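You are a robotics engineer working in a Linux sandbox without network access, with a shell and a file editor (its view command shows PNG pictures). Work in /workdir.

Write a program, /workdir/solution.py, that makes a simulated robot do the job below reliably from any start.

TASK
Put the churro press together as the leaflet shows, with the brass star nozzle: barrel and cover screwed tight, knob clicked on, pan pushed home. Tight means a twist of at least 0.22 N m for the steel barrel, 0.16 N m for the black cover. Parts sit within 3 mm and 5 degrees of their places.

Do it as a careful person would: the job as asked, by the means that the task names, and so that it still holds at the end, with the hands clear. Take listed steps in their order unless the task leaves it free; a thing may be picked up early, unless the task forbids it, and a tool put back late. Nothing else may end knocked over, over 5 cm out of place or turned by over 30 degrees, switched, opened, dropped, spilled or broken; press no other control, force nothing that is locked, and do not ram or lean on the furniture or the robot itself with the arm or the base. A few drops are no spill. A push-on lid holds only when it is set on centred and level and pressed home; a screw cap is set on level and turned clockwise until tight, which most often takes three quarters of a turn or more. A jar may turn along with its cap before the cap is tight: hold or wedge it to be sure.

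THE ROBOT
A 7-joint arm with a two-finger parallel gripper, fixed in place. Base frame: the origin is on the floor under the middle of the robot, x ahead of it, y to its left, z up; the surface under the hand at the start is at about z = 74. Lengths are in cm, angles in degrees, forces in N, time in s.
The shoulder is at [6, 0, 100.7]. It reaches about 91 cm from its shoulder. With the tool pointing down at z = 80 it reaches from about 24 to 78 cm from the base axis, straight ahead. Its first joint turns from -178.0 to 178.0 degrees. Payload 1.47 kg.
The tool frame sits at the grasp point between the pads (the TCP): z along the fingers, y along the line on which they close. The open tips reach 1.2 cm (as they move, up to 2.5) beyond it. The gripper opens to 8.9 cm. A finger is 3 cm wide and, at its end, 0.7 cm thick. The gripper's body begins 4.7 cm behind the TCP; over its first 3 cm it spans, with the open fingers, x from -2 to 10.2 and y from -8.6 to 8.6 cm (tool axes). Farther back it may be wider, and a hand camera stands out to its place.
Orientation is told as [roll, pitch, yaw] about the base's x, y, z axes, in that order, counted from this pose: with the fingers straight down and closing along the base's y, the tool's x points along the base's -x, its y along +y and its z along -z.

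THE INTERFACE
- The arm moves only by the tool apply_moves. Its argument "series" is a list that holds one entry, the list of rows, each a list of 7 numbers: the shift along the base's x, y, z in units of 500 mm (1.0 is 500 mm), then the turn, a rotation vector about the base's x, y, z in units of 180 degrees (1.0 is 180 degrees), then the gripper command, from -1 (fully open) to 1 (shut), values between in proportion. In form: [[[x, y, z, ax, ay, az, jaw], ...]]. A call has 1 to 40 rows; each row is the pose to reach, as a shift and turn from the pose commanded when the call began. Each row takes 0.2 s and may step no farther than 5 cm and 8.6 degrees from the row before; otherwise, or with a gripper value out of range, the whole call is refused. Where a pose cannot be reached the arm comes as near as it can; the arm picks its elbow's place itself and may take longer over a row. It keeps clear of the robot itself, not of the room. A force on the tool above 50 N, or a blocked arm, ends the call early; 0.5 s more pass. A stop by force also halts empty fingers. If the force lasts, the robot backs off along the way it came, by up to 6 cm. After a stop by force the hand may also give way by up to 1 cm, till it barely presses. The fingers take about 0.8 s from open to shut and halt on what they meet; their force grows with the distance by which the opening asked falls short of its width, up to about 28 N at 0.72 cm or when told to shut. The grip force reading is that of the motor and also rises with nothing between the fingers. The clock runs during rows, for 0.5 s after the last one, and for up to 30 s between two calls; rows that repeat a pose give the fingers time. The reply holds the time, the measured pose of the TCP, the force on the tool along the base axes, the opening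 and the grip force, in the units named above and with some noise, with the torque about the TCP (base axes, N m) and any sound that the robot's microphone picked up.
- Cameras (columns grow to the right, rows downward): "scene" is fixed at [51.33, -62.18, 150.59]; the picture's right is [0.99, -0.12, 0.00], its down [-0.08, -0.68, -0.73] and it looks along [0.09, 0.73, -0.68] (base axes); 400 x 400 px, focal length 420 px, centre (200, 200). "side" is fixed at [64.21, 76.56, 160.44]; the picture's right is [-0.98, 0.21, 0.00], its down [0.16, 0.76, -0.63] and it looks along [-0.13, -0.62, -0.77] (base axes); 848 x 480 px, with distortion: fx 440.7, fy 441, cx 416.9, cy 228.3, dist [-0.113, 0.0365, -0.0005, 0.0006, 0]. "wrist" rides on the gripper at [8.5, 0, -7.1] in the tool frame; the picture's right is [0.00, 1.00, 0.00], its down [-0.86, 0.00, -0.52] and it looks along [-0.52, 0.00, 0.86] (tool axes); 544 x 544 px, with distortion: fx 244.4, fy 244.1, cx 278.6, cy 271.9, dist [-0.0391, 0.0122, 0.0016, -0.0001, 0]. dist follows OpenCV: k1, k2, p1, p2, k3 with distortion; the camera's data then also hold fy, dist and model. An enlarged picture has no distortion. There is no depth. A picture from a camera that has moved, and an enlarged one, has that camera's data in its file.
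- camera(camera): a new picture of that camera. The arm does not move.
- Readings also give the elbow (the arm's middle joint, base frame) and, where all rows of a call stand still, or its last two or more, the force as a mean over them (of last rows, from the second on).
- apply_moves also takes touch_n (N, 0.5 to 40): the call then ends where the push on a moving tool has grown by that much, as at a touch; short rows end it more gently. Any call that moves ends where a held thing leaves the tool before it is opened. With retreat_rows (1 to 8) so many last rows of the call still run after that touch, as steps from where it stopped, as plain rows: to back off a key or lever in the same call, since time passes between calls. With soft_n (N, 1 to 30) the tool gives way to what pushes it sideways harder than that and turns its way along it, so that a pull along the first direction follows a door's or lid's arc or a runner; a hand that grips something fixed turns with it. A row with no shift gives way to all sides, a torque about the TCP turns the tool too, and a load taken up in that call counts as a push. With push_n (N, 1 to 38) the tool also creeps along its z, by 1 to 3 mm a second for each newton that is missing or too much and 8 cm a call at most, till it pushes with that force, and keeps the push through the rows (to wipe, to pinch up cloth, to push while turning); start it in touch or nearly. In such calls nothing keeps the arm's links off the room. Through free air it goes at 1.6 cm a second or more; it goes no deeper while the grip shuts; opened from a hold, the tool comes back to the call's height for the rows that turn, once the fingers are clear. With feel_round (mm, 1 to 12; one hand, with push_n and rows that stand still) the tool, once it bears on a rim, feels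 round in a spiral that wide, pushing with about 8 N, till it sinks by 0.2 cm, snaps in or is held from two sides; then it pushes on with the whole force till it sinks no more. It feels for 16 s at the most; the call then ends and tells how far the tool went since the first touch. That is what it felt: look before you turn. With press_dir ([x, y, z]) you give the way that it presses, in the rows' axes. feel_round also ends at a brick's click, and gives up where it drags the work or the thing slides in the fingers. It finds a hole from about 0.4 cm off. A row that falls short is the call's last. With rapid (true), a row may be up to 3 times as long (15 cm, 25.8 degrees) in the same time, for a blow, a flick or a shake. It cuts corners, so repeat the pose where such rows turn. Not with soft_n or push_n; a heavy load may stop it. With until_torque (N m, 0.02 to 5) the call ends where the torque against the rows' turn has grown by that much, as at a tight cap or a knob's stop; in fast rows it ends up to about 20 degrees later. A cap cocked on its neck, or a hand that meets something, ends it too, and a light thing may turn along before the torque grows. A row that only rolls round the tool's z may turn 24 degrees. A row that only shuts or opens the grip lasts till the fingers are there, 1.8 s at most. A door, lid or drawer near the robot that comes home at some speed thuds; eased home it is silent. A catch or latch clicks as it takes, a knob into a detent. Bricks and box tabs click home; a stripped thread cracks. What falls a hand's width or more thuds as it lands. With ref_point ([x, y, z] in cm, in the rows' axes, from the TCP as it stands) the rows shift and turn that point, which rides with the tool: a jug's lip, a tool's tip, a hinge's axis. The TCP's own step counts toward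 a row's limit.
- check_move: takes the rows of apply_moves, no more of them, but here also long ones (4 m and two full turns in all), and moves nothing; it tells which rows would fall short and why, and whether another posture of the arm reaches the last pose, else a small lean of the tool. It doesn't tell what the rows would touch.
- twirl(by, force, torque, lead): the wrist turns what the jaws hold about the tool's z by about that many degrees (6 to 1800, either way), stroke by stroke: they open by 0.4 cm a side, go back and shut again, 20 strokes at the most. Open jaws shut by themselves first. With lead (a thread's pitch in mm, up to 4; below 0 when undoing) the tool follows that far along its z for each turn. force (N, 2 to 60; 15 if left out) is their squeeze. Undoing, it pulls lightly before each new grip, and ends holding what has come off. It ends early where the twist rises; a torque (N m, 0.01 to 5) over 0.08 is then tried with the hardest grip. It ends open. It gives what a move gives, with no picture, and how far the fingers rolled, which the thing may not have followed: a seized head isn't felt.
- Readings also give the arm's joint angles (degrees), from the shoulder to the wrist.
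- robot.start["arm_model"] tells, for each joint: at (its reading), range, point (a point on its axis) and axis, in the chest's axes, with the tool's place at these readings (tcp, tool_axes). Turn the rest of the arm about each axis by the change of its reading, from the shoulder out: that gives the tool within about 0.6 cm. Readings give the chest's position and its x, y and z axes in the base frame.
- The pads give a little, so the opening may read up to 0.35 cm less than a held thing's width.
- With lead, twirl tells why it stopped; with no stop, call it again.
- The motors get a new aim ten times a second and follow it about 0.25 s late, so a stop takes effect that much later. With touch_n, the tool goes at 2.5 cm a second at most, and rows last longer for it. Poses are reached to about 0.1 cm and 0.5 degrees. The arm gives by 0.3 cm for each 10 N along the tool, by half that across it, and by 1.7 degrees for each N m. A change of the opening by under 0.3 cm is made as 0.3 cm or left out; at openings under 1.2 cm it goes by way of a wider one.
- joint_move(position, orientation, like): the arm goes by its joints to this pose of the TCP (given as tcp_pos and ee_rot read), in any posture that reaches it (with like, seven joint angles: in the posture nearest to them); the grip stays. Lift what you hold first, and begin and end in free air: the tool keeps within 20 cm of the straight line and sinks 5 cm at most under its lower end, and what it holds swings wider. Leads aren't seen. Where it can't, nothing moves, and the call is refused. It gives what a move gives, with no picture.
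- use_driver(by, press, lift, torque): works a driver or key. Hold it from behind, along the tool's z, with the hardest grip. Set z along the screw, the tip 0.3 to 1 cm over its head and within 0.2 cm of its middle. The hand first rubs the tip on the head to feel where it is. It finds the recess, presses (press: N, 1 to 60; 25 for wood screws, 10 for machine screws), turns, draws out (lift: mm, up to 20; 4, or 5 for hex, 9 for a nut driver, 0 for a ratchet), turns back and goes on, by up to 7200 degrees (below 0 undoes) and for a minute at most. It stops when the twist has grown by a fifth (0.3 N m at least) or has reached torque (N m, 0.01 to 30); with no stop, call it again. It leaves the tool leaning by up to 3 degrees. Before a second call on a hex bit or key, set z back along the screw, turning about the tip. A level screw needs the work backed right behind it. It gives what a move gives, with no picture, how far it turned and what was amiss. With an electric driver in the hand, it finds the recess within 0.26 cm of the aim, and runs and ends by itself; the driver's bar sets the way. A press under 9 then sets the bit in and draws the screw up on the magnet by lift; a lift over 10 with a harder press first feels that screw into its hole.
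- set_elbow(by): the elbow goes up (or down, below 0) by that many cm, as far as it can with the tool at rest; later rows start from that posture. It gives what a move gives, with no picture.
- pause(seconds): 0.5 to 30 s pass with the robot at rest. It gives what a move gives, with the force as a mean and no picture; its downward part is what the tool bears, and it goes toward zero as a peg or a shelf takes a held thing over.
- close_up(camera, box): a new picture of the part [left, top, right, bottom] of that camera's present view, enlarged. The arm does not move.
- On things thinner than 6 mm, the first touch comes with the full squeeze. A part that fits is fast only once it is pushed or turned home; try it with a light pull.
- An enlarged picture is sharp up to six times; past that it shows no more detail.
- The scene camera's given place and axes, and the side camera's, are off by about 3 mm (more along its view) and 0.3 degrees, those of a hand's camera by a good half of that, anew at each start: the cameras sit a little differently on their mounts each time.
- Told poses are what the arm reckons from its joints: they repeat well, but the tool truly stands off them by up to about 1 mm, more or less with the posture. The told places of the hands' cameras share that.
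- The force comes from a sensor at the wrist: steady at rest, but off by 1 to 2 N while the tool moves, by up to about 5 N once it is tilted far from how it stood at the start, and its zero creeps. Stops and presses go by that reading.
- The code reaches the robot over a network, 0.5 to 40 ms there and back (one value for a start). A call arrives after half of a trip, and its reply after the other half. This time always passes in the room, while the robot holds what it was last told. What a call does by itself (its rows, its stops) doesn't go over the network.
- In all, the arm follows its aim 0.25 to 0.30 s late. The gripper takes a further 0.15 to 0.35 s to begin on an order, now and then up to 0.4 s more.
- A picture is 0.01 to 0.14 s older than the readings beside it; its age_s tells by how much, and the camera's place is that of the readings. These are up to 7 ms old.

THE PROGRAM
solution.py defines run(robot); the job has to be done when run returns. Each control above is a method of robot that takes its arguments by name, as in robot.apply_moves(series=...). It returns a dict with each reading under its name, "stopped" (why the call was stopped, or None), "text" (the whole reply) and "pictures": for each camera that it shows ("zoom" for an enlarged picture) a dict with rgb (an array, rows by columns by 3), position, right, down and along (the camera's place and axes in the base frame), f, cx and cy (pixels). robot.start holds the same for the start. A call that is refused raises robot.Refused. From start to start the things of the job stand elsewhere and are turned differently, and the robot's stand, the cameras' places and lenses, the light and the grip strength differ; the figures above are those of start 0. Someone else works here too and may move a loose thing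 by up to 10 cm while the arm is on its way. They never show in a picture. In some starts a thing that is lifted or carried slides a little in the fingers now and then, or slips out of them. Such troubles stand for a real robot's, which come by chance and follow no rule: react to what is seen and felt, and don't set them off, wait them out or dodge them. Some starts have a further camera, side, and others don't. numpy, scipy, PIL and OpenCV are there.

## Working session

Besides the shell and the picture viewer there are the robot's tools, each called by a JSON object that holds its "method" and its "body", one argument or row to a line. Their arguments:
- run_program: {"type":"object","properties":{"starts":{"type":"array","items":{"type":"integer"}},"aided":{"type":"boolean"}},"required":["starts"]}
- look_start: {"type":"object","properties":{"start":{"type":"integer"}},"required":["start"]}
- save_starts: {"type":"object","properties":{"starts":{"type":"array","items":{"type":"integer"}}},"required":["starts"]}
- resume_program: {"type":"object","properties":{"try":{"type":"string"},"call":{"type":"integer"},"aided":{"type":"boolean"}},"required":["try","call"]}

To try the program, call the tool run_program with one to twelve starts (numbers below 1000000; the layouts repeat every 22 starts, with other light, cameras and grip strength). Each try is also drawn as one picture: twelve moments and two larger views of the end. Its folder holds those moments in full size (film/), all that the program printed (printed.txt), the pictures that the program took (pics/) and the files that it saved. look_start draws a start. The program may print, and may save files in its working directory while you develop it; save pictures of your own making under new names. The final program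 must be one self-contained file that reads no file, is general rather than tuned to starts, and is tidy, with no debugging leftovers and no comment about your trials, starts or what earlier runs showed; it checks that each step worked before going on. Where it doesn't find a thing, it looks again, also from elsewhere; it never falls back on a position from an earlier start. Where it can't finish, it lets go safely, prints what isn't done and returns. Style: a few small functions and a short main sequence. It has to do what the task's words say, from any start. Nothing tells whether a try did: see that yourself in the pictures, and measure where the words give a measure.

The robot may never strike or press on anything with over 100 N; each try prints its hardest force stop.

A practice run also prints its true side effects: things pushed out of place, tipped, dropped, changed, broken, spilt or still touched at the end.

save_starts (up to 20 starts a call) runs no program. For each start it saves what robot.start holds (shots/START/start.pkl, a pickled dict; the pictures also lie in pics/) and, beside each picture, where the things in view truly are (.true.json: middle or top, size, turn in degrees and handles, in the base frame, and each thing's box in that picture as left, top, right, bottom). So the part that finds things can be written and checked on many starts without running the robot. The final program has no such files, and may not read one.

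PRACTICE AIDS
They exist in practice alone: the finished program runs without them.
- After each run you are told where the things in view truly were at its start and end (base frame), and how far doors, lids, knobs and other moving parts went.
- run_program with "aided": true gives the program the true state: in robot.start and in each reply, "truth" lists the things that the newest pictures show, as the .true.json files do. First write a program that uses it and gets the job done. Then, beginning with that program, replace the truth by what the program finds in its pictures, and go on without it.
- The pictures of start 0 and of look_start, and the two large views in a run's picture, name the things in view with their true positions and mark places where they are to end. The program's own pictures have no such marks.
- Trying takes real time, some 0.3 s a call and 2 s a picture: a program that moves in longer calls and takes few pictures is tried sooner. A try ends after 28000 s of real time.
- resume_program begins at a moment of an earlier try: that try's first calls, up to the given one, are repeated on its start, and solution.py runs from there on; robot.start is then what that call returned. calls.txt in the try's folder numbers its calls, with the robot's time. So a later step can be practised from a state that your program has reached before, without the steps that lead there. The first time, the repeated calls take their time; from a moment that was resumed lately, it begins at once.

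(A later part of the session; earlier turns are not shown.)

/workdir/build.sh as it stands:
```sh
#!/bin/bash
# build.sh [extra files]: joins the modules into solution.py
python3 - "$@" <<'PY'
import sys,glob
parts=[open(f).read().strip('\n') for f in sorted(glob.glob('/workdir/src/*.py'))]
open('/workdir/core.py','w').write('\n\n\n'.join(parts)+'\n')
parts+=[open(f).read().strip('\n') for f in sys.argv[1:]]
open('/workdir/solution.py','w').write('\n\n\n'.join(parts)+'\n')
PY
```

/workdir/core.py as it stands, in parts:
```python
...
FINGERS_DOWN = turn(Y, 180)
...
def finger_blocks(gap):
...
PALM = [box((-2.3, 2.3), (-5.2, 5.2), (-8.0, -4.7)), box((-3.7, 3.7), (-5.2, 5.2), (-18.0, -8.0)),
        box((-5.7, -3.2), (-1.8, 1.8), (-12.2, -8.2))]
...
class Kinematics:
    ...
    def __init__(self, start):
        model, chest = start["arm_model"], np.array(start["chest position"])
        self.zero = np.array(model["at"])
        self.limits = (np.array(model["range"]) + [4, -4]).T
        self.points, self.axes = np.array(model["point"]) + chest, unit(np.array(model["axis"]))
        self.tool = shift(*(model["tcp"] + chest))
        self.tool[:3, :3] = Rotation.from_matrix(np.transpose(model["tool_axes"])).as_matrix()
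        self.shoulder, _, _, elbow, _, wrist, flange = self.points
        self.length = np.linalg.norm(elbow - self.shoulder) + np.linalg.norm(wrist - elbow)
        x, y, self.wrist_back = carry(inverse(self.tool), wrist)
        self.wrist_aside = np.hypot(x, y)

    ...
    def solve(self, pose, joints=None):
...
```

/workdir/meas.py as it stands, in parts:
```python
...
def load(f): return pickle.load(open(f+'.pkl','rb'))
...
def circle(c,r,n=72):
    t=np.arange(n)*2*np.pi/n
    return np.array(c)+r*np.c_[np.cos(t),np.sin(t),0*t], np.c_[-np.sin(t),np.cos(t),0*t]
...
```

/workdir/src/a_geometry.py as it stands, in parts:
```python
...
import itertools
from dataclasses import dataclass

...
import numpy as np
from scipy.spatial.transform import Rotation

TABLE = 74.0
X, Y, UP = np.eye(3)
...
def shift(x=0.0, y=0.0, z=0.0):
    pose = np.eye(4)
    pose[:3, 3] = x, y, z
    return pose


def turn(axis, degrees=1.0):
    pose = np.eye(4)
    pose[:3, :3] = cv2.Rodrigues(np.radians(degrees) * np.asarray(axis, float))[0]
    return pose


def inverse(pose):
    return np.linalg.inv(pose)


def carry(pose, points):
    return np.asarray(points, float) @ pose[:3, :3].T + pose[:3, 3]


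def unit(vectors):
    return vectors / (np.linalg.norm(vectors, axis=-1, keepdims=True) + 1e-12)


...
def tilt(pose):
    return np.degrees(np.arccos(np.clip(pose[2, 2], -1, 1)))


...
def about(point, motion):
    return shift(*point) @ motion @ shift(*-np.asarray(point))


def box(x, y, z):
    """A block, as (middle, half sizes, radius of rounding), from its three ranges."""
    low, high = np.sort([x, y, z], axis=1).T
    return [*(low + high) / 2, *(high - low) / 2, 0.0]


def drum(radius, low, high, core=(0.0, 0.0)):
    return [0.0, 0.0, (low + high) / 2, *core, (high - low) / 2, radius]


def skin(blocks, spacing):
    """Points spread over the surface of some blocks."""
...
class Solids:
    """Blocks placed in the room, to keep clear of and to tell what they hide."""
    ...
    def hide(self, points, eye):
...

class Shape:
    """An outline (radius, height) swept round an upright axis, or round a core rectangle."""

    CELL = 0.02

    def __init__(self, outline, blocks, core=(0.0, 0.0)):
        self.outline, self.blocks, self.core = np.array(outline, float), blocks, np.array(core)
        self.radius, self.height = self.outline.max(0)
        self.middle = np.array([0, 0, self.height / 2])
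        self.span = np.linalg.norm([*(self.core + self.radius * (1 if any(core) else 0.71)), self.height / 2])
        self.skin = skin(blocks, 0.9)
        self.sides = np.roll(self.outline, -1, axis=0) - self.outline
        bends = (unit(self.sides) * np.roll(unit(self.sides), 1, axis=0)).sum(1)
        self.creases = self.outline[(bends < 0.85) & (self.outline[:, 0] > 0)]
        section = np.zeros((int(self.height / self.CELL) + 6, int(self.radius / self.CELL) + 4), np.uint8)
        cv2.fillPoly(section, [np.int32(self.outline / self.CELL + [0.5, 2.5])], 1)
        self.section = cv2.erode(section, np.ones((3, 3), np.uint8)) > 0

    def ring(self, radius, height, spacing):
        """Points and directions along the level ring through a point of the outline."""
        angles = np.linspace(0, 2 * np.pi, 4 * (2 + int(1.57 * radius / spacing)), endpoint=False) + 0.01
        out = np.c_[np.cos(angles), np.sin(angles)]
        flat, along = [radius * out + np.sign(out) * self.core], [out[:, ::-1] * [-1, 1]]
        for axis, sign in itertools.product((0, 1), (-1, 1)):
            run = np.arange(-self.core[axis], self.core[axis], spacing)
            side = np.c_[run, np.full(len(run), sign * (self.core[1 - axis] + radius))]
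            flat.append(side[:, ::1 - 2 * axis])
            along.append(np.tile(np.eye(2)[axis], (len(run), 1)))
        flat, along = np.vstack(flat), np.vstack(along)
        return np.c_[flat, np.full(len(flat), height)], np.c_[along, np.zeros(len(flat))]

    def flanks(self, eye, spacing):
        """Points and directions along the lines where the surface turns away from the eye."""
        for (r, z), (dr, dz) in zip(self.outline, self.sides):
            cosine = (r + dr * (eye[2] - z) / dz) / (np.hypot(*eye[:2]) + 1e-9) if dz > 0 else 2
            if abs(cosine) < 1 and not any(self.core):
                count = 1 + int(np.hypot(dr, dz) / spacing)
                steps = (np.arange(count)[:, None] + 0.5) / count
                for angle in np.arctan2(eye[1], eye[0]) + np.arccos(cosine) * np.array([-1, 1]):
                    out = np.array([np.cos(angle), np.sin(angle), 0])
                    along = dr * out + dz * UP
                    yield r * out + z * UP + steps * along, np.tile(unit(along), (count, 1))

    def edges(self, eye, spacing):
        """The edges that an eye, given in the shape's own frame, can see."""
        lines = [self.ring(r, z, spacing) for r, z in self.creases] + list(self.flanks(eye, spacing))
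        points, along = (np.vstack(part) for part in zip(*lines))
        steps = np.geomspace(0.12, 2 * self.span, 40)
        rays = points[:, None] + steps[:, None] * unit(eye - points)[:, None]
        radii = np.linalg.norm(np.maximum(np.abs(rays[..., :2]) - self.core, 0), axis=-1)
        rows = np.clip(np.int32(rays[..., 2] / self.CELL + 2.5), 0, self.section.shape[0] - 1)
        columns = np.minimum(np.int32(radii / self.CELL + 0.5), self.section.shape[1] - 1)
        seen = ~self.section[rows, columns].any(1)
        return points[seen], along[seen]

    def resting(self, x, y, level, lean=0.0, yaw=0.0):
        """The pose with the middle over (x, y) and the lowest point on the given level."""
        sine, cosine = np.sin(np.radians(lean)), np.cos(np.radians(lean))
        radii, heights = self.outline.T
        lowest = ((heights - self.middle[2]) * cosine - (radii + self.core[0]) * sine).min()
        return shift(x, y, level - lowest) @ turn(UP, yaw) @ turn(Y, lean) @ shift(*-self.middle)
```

```bash
cd /workdir; python3 - <<'EOF'
s=open('src/a_geometry.py').read()
s=s[:s.index('class Shape:')]
s+='''class Shape:
    """An outline (radius, height) swept round an upright axis, or round a core rectangle.

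    The blocks are a coarser form of it, the leans are the ways in which it can lie on a level surface.
    """

    CELL = 0.02

    def __init__(self, outline, blocks, tone, leans=(0,), core=(0.0, 0.0)):
        self.outline, self.core = np.array(outline, float), np.array(core)
        self.blocks, self.tone, self.leans = blocks, tone, leans
        self.round = not any(core)
        self.radius, self.height = self.outline.max(0)
        self.middle = np.array([0, 0, self.height / 2])
        self.span = np.hypot(np.linalg.norm(core) + self.radius, self.height / 2)
        self.spacing = min(self.span / 12, 0.4)
        self.skin = skin(blocks, 0.9)
        self.sides = np.roll(self.outline, -1, axis=0) - self.outline
        bends = (unit(self.sides) * np.roll(unit(self.sides), 1, axis=0)).sum(1)
        corners = self.outline[(bends < 0.85) & (self.outline[:, 0] > 0)]
        self.creases = [self.ring(*corner, self.spacing) for corner in corners]
        self.faces = np.vstack([self.ring(*corner + step * side, 3 * self.spacing)[0]
                                for corner, side in zip(self.outline, self.sides)
                                for step in self.steps(side, 3 * self.spacing)])
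        section = np.zeros((int(self.height / self.CELL) + 6, int(self.radius / self.CELL) + 4), np.uint8)
        cv2.fillPoly(section, [np.int32(self.outline / self.CELL + [0.5, 2.5])], 1)
        self.section = cv2.erode(section, np.ones((3, 3), np.uint8)) > 0

    @staticmethod
    def steps(side, spacing):
        count = 1 + int(np.hypot(*side) / spacing)
        return (np.arange(count)[:, None] + 0.5) / count

    def ring(self, radius, height, spacing):
        """Points and directions along the level ring through a point of the outline."""
        angles = np.linspace(0, 2 * np.pi, 4 * (1 + int(1.57 * radius / spacing)), endpoint=False) + 0.01
        out = np.c_[np.cos(angles), np.sin(angles)]
        flat, along = [radius * out + np.sign(out) * self.core], [out[:, ::-1] * [-1, 1]]
        for axis, sign in itertools.product((0, 1), (-1, 1)):
            run = np.arange(-self.core[axis], self.core[axis], spacing)
            side = np.c_[run, np.full(len(run), sign * (self.core[1 - axis] + radius))]
            flat.append(side[:, ::1 - 2 * axis])
            along.append(np.tile(np.eye(2)[axis], (len(run), 1)))
        flat, along = np.vstack(flat), np.vstack(along)
        return np.c_[flat, np.full(len(flat), height)], np.c_[along, np.zeros(len(flat))]

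    def flanks(self, eye):
        """Points and directions along the lines where a round surface turns away from the eye."""
        for (r, z), (dr, dz) in zip(self.outline, self.sides):
            cosine = (r + dr * (eye[2] - z) / dz) / (np.hypot(*eye[:2]) + 1e-9) if dz > 0 else 2
            if self.round and abs(cosine) < 1:
                steps = self.steps((dr, dz), self.spacing)
                for angle in np.arctan2(eye[1], eye[0]) + np.arccos(cosine) * np.array([-1, 1]):
                    out = np.array([np.cos(angle), np.sin(angle), 0])
                    along = dr * out + dz * UP
                    yield r * out + z * UP + steps * along, np.tile(unit(along), (len(steps), 1))

    def shows(self, points, eye):
        """Which points of the surface the shape itself does not hide from the eye."""
        rays = points[:, None] + np.geomspace(0.12, 2 * self.span, 36)[:, None] * unit(eye - points)[:, None]
        radii = np.hypot(*(np.maximum(np.abs(rays[..., i]) - self.core[i], 0) for i in (0, 1)))
        rows = np.clip(np.int32(rays[..., 2] / self.CELL + 2.5), 0, self.section.shape[0] - 1)
        columns = np.minimum(np.int32(radii / self.CELL + 0.5), self.section.shape[1] - 1)
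        return ~self.section[rows, columns].any(1)

    def edges(self, eye):
        """The edges that an eye, given in the shape's own frame, can see."""
        points, along = (np.vstack(part) for part in zip(*self.creases, *self.flanks(eye)))
        seen = self.shows(points, eye)
        return points[seen], along[seen]

    def lowest(self, pose):
        radii, heights = self.outline.T
        x, y, z = pose[2, :3]
        return pose[2, 3] + (heights * z - radii * np.hypot(x, y)).min() - self.core @ np.abs([x, y])

    def resting(self, x, y, level, lean=0.0, yaw=0.0):
        """The pose with the middle over (x, y) and the lowest point on the given level."""
        pose = turn(UP, yaw) @ turn(Y, lean) @ shift(*-self.middle)
        return shift(x, y, level - self.lowest(pose)) @ pose
'''
open('src/a_geometry.py','w').write(s)
EOF
cat > src/b_things.py <<'EOF'
# ---------------------------------------------------------------- the things

# Tones: middle and spread of log(red / green), log(blue / green), log(brightness), all against the table's.
BRASS = (0.4, -1.2, -0.4), (0.3, 0.5, 2.0)
WOOD = (0.4, -0.58, -0.1), (0.13, 0.2, 0.7)
ORANGE = (0.85, -0.45, -0.4), (0.4, 0.35, 1.0)
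RED = (1.1, -0.15, -0.5), (0.55, 0.25, 1.0)
BLACK = (0.13, -0.08, -1.3), (0.25, 0.25, 0.7)
GREY = (0.15, -0.12, 0.0), (0.12, 0.13, 1.2)

DOME = [(1.09 * np.cos(a), 1.3 + 0.9 * np.sin(a)) for a in np.linspace(0, np.pi / 2, 8)[:-1]]
SHAPES = {
    "nozzle": Shape([(0, 0), (0.85, 0), (1.25, 2.24), (2.13, 2.24), (2.13, 3.16), (1.24, 3.2), (0, 1.2)],
                    [drum(1.1, 0, 2.2), drum(2.15, 2.2, 3.2)], BRASS, (0, 59, 180)),
    "gasket": Shape([(2.18, 0.02), (2.575, 0.04), (2.575, 0.96), (2.18, 0.99)], [drum(2.6, 0, 1)], ORANGE, (0, 90)),
    "barrel": Shape([(2.7, 0), (3.0, 0.03), (3.0, 2.55), (2.5, 2.56), (2.5, 9.47), (2.2, 9.5), (2.2, 2.2), (2.7, 2.2)],
                    [drum(3.0, 0, 2.6), drum(2.5, 2.6, 9.5)], GREY, (0, 94, 180)),
    "plunger": Shape([(0, 0), (2.09, 0.03), (2.09, 1.25), (0.7, 1.26), (0.7, 10.35), (0.4, 10.45), (0.4, 13.03), (0, 13.1)],
                     [drum(2.1, 0, 1.3), drum(0.7, 1.3, 10.4), drum(0.4, 10.4, 13.1)], GREY, (0, 98)),
    "cover": Shape([(2.55, 0), (2.88, 0.05), (2.88, 1.67), (0.755, 1.7), (0.755, 1.1), (2.55, 1.1)],
                   [drum(2.9, 0, 1.7)], BLACK, (0, 90, 180)),
    "disc": Shape([(0.45, 0), (2.685, 0.05), (2.685, 1.35), (0.45, 1.4)], [drum(2.7, 0, 1.4)], WOOD, (0, 90)),
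    "knob": Shape([(0, 0), (1.06, 0.02), *DOME, (0, 2.2)], [drum(1.1, 0, 2.2)], RED, (0, 90)),
    "pan": Shape([(0, 0), (0.58, 0.1), (0.6, 1.77), (0.45, 1.8), (0.4, 0.2), (0, 0.15)],
                 [drum(0.6, 0, 1.8, (4.65, 2.1))], GREY, (0, 180), (4.65, 2.1)),
    "nozzle block": Shape([(0, 0), (0.1, 0.02), (0.1, 2.58), (0, 2.6)], [drum(0.1, 0, 3.7, (6.9, 2.7))], WOOD, (0,), (6.9, 2.7)),
}

# The stand's frame: on the table under the boss, with x the way in which the pan goes in.
PLATE_TOP, PLATE_MIDDLE, BOSS_TOP = 0.6, -4.1, 7.3
PLATE = Shape([(0, 0), (0.1, 0.02), (0.1, 0.55), (0, PLATE_TOP)], [drum(0.1, 0, PLATE_TOP, (8.9, 6.9))], RED, (0,), (8.9, 6.9))
BOSS = Shape([(1.31, 0), (2.62, 0.05), (2.62, 1.07), (1.31, 1.1)], [drum(2.65, 0, 1.1)], GREY)
STAND = [box((-13.1, 4.9), (-7, 7), (0, PLATE_TOP)), box((-3.3, 3.3), (-5, 5), (5.4, 6.2)), drum(2.65, 6.2, BOSS_TOP),
         box((3.2, 3.7), (-2.9, 2.9), (0, 2.2)),
         *[box((-1.8, 1.8), (3.8 * side, 5 * side), (0, 5.4)) for side in (-1, 1)],
         *[box((-3, 3), (2.83 * side, 3.3 * side), (0, 1.2)) for side in (-1, 1)]]
EOF
cat > src/d_vision.py <<'EOF'
# ---------------------------------------------------------------- pictures

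class View:
    """A picture without distortion, with the camera's true place."""

    def __init__(self, image, camera, focal, centre, white):
        self.image, self.camera, self.focal, self.centre, self.white = image, camera, focal, centre, white
        self.eye, self.size = camera[:3, 3], np.array(image.shape[1::-1])

    @classmethod
    def of(cls, picture, mount_error, white=None):
        image, focal = picture["rgb"].astype(np.float32), picture["f"]
        centre = np.array([picture["cx"], picture["cy"]]) - 0.5
        if picture.get("dist") is not None:
            lens = np.array([[focal, 0, centre[0]], [0, picture["fy"], centre[1]], [0, 0, 1]])
            plain = np.array([[focal, 0, centre[0]], [0, focal, centre[1]], [0, 0, 1]])
            image = cv2.undistort(image, lens, np.array(picture["dist"]), None, plain)
        camera = shift(*picture["position"])
        camera[:3, :3] = Rotation.from_matrix(np.c_[picture["right"], picture["down"], picture["along"]]).as_matrix()
        return cls(image, camera @ shift(*mount_error), focal, centre, white)

    def project(self, points):
        local = (points - self.eye) @ self.camera[:3, :3]
        return self.centre + self.focal * local[..., :2] / np.maximum(local[..., 2:], 0.1)

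    def on_level(self, pixels, level):
        flat = (np.asarray(pixels) - self.centre) / self.focal
        rays = flat @ self.camera[:3, :2].T + self.camera[:3, 2]
        return self.eye + rays * (level - self.eye[2]) / np.minimum(rays[..., 2:], -0.01)

    def scale_at(self, point):
        """Pixels to the cm."""
        return self.focal / max((point - self.eye) @ self.camera[:3, 2], 1.0)

    def holds(self, pixels):
        return ((pixels > 2) & (pixels < self.size - 3)).all(-1)

    def reduced(self, factor):
        if factor > 0.8:
            return self
        image = cv2.resize(self.image, None, fx=factor, fy=factor, interpolation=cv2.INTER_AREA)
        return View(image, self.camera, self.focal * factor, (self.centre + 0.5) * factor - 0.5, self.white)

    @cached_property
    def colours(self):
        red, green, blue = np.moveaxis(np.log(cv2.GaussianBlur(self.image, (0, 0), 0.7) + 4), -1, 0)
        return np.stack([red - green, blue - green, (red + green + blue) / 3], -1)

    def likeness(self, tone):
        return np.exp(-0.5 * (((self.colours - self.white - tone[0]) / tone[1]) ** 4).sum(-1))

    @cached_property
    def grain(self):
        """Edges as complex numbers: the angle is twice that of the gradient, the size nears 1 where it is clear."""
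        logs = np.log(cv2.GaussianBlur(self.image, (0, 0), 0.7) + 15)
        slopes = (cv2.Sobel(logs, -1, 1, 0) + 1j * cv2.Sobel(logs, -1, 0, 1)) / 8
        return (slopes ** 2).mean(-1) / ((np.abs(slopes) ** 2).mean(-1) + 0.03 ** 2)

    def outline(self, shape, pose, solids=None):
        """A shape's edge points in view, their pixels, the normals there, and the share that is in view."""
        points, along = shape.edges(carry(inverse(pose), self.eye))
        placed = carry(pose, points)
        pixels = self.project(placed)
        normals = unit(self.project(carry(pose, points + 0.01 * along)) - pixels)[:, ::-1] * [1, -1]
        seen = self.holds(pixels)
        if solids:
            seen &= ~solids.hide(placed, self.eye)
        return points[seen], pixels[seen], normals[seen], seen.mean()

    def nearest_edges(self, pixels, normals, reach):
        """How far along its normal the best edge lies from each pixel, and how clear it is."""
        steps = np.arange(-reach - 2, reach + 2.1, 0.5)
        lines = pixels[:, None] + steps[:, None] * normals[:, None]
        sideways = normals[:, None, ::-1] * [1, -1]
        profiles = np.mean([cv2.remap(self.image, np.float32(lines + s * sideways), None, cv2.INTER_LINEAR,
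                                      borderMode=cv2.BORDER_REPLICATE) for s in (-2, -1, 0, 1, 2)], 0)
        slopes = np.linalg.norm(gaussian_filter1d(profiles, 2, axis=1, order=1), axis=2)
        before, here, after = slopes[:, 3:-5], slopes[:, 4:-4], slopes[:, 5:-3]
        merit = np.sqrt(here) * np.exp(-(steps[4:-4] / reach) ** 2) * (here > before) * (here >= after)
        best = np.arange(len(pixels)), merit.argmax(1)
        between = (after - before)[best] / (np.abs(2 * here - before - after)[best] + 1e-6)
        contrast = (merit[best] > 0) * here[best] / (0.006 * (profiles.mean((1, 2)) + 40))
        return steps[4:-4][best[1]] + 0.25 * np.clip(between, -1, 1), contrast ** 2 / (1 + contrast ** 2)


def sum_over(field, pixels, weights, reach):
    """Weighted mean of a field at some pixels, for every shift of them within the reach."""
    windows = sliding_window_view(np.pad(field, reach), (2 * reach + 1,) * 2)
    columns, rows = np.int32(pixels + 0.5).T
    return np.real(np.tensordot(weights, windows[rows, columns], 1)) / len(pixels)


def match(view, tone, shape, pose, reach, solids=None):
    """Shift a pose on its level, by up to the reach, to where edges and colour agree best; gives (score, pose)."""
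    _, pixels, normals, share = view.outline(shape, pose, solids)
    faces = carry(pose, shape.faces[shape.shows(shape.faces, carry(inverse(pose), view.eye))])
    if solids:
        faces = faces[~solids.hide(faces, view.eye)]
    faces = view.project(faces)
    faces = faces[view.holds(faces)]
    if share < 0.3 or len(faces) < 3:
        return 0.0, pose
    middle = carry(pose, shape.middle)
    reach = int(reach * view.scale_at(middle))
    edges = sum_over(view.grain, pixels, (normals @ [1, -1j]) ** 2, reach)
    scores = edges * (0.3 + 0.7 * sum_over(tone, faces, np.ones(len(faces)), reach)) * min(1, share + 0.3)
    best = np.array(np.unravel_index(scores.argmax(), scores.shape))[::-1] - reach
    return scores.max(), shift(*view.on_level(view.project(middle) + best, middle[2]) - middle) @ pose


def refine(view, shape, pose, doubt, solids=None, reach=0.25):
    """Fit a pose to the edges; doubt bounds its shift and turn along the base's axes. Gives (agreement, pose)."""
    middle, first = carry(pose, shape.middle), pose
    scale, change = view.scale_at(middle), np.zeros(6)

    def changed(by):
        return shift(*by[:3]) @ about(middle, turn(by[3:])) @ first

    for width in np.geomspace(max(reach * scale, 3), 2.5, 5):
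        points, pixels, normals, share = view.outline(shape, pose, solids)
        if len(points) < 15:
            return 0.0, pose
        offsets, clear = view.nearest_edges(pixels, normals, round(width))
        targets = (pixels * normals).sum(1) + offsets

        def misses(by):
            return (view.project(carry(changed(by), points)) * normals).sum(1) - targets

        slopes = np.array([misses(change + step) - misses(change) for step in 0.01 * np.eye(6)]).T / 0.01
        for narrowing in (0.6, 0.4, 0.3, 0.3):
            miss = misses(change)
            weights = clear / (1 + (miss / (narrowing * width)) ** 2) ** 2 * 30 / len(points) / (0.3 * width) ** 2
            normal = slopes.T * weights @ slopes + np.diag(1 / np.square(doubt))
            change = change - np.linalg.solve(normal, slopes.T @ (weights * miss) + change / np.square(doubt))
        pose = changed(change)
    return np.mean(clear * (np.abs(misses(change)) < max(1.2, 0.03 * scale))), pose


def likely_spots(view, tone, shape, allowed, count=5):
    """Pixels where a shape's colour and edges gather."""
    size = 0.6 * shape.span * view.scale_at(view.on_level(view.centre, TABLE))
    evidence = cv2.GaussianBlur(np.float32(tone * allowed), (0, 0), size / 2)
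    evidence *= cv2.GaussianBlur(np.float32(np.abs(view.grain) * tone * allowed), (0, 0), size / 2)
    floor = max(0.002, 0.08 * evidence.max())
    for _ in range(count):
        _, peak, _, spot = cv2.minMaxLoc(evidence)
        if peak < floor:
            return
        cv2.circle(evidence, spot, int(2 * size), 0, -1)
        yield spot


def ways_to_lie(shape):
    for lean in shape.leans:
        period = 360 if lean % 180 else 1 if shape.round else 180
        for yaw in range(0, period, 15 if shape.span > 4 else 30):
            yield lean, yaw


def detect(view, shape, allowed, level_at, solids):
    """Search a picture for a thing at rest; gives (score, pose)."""
    tone, guesses = view.likeness(shape.tone), []
    for spot in likely_spots(view, tone, shape, allowed):
        for lean, yaw in ways_to_lie(shape):
            x, y, _ = view.on_level(spot, TABLE + min(shape.height / 2, 2.5))
            guesses.append(match(view, tone, shape, shape.resting(x, y, level_at(x, y), lean, yaw), 1 + 0.6 * shape.span))
    found = [(0.0, None)]
    for _, pose in sorted(guesses, key=lambda guess: -guess[0])[:5]:
        x, y, z = carry(pose, shape.middle)
        x, y, z = view.on_level(view.project(np.array([x, y, z])), z + level_at(x, y) - shape.lowest(pose)) - [x, y, z]
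        pose = match(view, tone, shape, shift(x, y, z) @ pose, 1.0, solids)[1]
        pose = refine(view, shape, pose, (0.5, 0.5, 0.02, 0.1, 0.1, 10), solids, 0.7)[1]
        found.append((match(view, tone, shape, pose, 0, solids)[0], pose))
    return max(found, key=lambda guess: guess[0])
EOF
sed -i 's/^from dataclasses import dataclass/from dataclasses import dataclass\nfrom functools import cached_property/; s/^from scipy.spatial.transform import Rotation/from numpy.lib.stride_tricks import sliding_window_view\nfrom scipy.ndimage import gaussian_filter1d\nfrom scipy.spatial.transform import Rotation/' src/a_geometry.py
cat > dev.py <<'EOF'
from core import *
import pickle,json,time,glob,re
np.set_printoptions(suppress=True,precision=3,linewidth=160)
NAMES={'brass star nozzle':'nozzle','orange gasket':'gasket','white plunger':'plunger','wooden palm disc':'disc','steel drip pan':'pan','steel barrel':'barrel','black cover':'cover','red knob':'knob','nozzle block':'nozzle block'}
def truth(i):
    T={}
    for c in ['scene','wrist','side']:
        for t in json.load(open(f'shots/{i%22}/pics/000_{c}.true.json'))['things']:
            if t['name'] in NAMES: T[NAMES[t['name']]]=t
    return T
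def pose_of(r):
    pose = shift(*r["tcp_pos"]); pose[:3, :3] = Rotation.from_euler("xyz", r["ee_rot"], degrees=True).as_matrix(); return pose @ FINGERS_DOWN
def draw(im,view,shape,pose,solids=None,col=(0,255,0),k=1):
    for u in view.outline(shape,pose,solids)[1]: cv2.circle(im,tuple(np.int32(((u+.5)*k-.5)*16)),10,col,-1,cv2.LINE_AA,4)
def bgr(view,k=1): return cv2.resize(np.uint8(np.clip(view.image[:,:,::-1],0,255)),None,fx=k,fy=k)
def grid(ims,cols,out,size=None):
    if size: ims=[cv2.resize(i,(size,size),interpolation=cv2.INTER_AREA) for i in ims]
    ims=list(ims)
    while len(ims)%cols: ims.append(np.zeros_like(ims[0]))
    cv2.imwrite(out,np.vstack([np.hstack(ims[i:i+cols]) for i in range(0,len(ims),cols)]))
EOF
./build.sh; cat > t.py <<'EOF'
from dev import *
ims=[]
for i in (1,9,13):
    T=truth(i)
    for r in pickle.load(open(f'runs/007_start{i}/survey.pkl','rb')):
        v=View.of(r['pictures']['wrist'],np.zeros(3)); c=v.colours[:320].reshape(-1,3); c=c[c[:,0]<np.percentile(c[:,0],40)]; v.white=np.median(c,0)
        sol=Solids([(pose_of(r),PALM+finger_blocks(r['finger_gap']))])
        P=v.on_level(np.stack(np.meshgrid(np.arange(544),np.arange(544)),-1),75)
        allowed=(P[...,0]<85)&(P[...,0]>32)&(np.abs(P[...,1]-8)<58)
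        allowed&=~cv2.resize(np.uint8(sol.hide(P[4::8,4::8].reshape(-1,3),v.eye).reshape(68,68)),(544,544)).astype(bool)
        im=bgr(v); im[~allowed]//=2; t0=time.time(); out=[]
        for n,sh in {**SHAPES,'plate':PLATE}.items():
            s,pose=detect(v,sh,allowed,lambda x,y:74,sol)
            if pose is None: out.append(f'{n}:-'); continue
            e=np.linalg.norm(carry(pose,sh.middle)-T[n]['centre']) if n in T else -1
            out.append(f'{n}:{s:.2f}/{e:.1f}/{tilt(pose):.0f}')
            if s>.3: draw(im,v,sh,pose,sol)
        print(i,' '.join(out),round(time.time()-t0,1)); ims.append(im)
grid(ims,3,'v/a.png',500)
EOF
python3 t.py
```

```text
Traceback (most recent call last):
  File "/workdir/t.py", line 7, in <module>
    sol=Solids([(pose_of(r),PALM+finger_blocks(r['finger_gap']))])
                 ~~~~~~~^^^
  File "/workdir/dev.py", line 12, in pose_of
    pose = shift(*r["tcp_pos"]); pose[:3, :3] = Rotation.from_euler("xyz", r["ee_rot"], degrees=True).as_matrix(); return pose @ FINGERS_DOWN
                  ~^^^^^^^^^^^
KeyError: 'tcp_pos'
```

```bash
cd /workdir; python3 -c "
import pickle; r=pickle.load(open('runs/007_start1/survey.pkl','rb'))[0]; print(r.keys(), r['text'])"
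sed -i "s/sol=Solids(\[(pose_of(r),PALM+finger_blocks(r\['finger_gap'\]))\])/sol=Solids([(v.camera@turn(UP,-90)@turn(Y,CAMERA_LEAN)@shift(*-CAMERA),PALM+finger_blocks(8.88))])/" t.py; python3 t.py
```

```text
dict_keys(['stopped', 'text', 'taken', 'pictures']) taken
1 nozzle:0.76/0.4/0 gasket:0.82/0.4/0 barrel:0.49/0.4/94 plunger:0.34/41.7/98 cover:0.37/6.0/0 disc:0.77/0.4/0 knob:0.44/37.4/90 pan:0.72/0.3/0 nozzle block:0.50/-1.0/0 plate:0.48/-1.0/0 3.3
1 nozzle:0.28/19.2/0 gasket:0.42/6.9/90 barrel:0.48/0.3/94 plunger:0.77/0.3/0 cover:0.67/0.3/0 disc:0.72/0.3/0 knob:0.80/0.4/0 pan:0.73/0.5/0 nozzle block:0.43/-1.0/0 plate:0.51/-1.0/0 3.7
1 nozzle:0.65/0.2/0 gasket:0.45/23.6/90 barrel:0.33/41.9/94 plunger:0.70/0.1/0 cover:0.54/0.2/0 disc:- knob:0.85/0.3/0 pan:0.72/0.3/0 nozzle block:0.11/-1.0/0 plate:0.48/-1.0/0 3.3
9 nozzle:0.28/0.4/59 gasket:0.62/24.2/90 barrel:0.52/0.2/94 plunger:0.26/62.6/0 cover:0.82/0.4/0 disc:0.57/0.4/0 knob:0.44/44.8/0 pan:0.39/69.5/180 nozzle block:0.42/-1.0/0 plate:0.52/-1.0/0 3.1
9 nozzle:0.48/0.3/59 gasket:0.53/17.5/90 barrel:0.42/65.5/0 plunger:0.69/0.3/0 cover:0.75/0.3/0 disc:0.66/0.5/0 knob:0.54/41.0/90 pan:0.80/0.4/0 nozzle block:0.47/-1.0/0 plate:0.40/-1.0/0 3.7
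9 nozzle:0.56/0.8/59 gasket:0.55/22.4/90 barrel:0.31/44.3/94 plunger:0.68/0.1/0 cover:0.81/0.4/0 disc:0.72/0.4/0 knob:0.42/42.7/90 pan:0.72/0.2/0 nozzle block:0.15/-1.0/0 plate:0.52/-1.0/0 3.8
13 nozzle:0.55/0.4/0 gasket:0.30/13.0/0 barrel:0.35/0.1/94 plunger:0.68/0.3/0 cover:0.71/0.7/0 disc:0.29/63.9/90 knob:0.72/0.6/0 pan:0.46/0.7/180 nozzle block:0.32/0.1/0 plate:0.41/-1.0/0 3.6
13 nozzle:0.53/0.4/0 gasket:0.52/17.8/90 barrel:0.32/55.4/94 plunger:0.63/0.1/0 cover:0.38/11.2/90 disc:0.64/0.6/0 knob:0.49/17.6/90 pan:0.71/0.4/0 nozzle block:0.40/0.4/0 plate:0.41/-1.0/0 3.7
13 nozzle:0.17/42.9/0 gasket:0.52/12.1/90 barrel:0.35/65.8/180 plunger:0.68/0.3/0 cover:0.60/0.1/0 disc:0.66/0.2/0 knob:0.76/0.2/0 pan:0.64/0.3/0 nozzle block:0.26/0.6/0 plate:0.38/-1.0/0 3.5/workdir/core.py:462: RuntimeWarning: Mean of empty slice.
  return points[seen], pixels[seen], normals[seen], seen.mean()
numpy/_core/_methods.py:144: RuntimeWarning: invalid value encountered in scalar divide
  ret = ret.dtype.type(ret / rcount)
/workdir/core.py:484: RuntimeWarning: invalid value encountered in divide
  return np.real(np.tensordot(weights, windows[rows, columns], 1)) / len(pixels)
```

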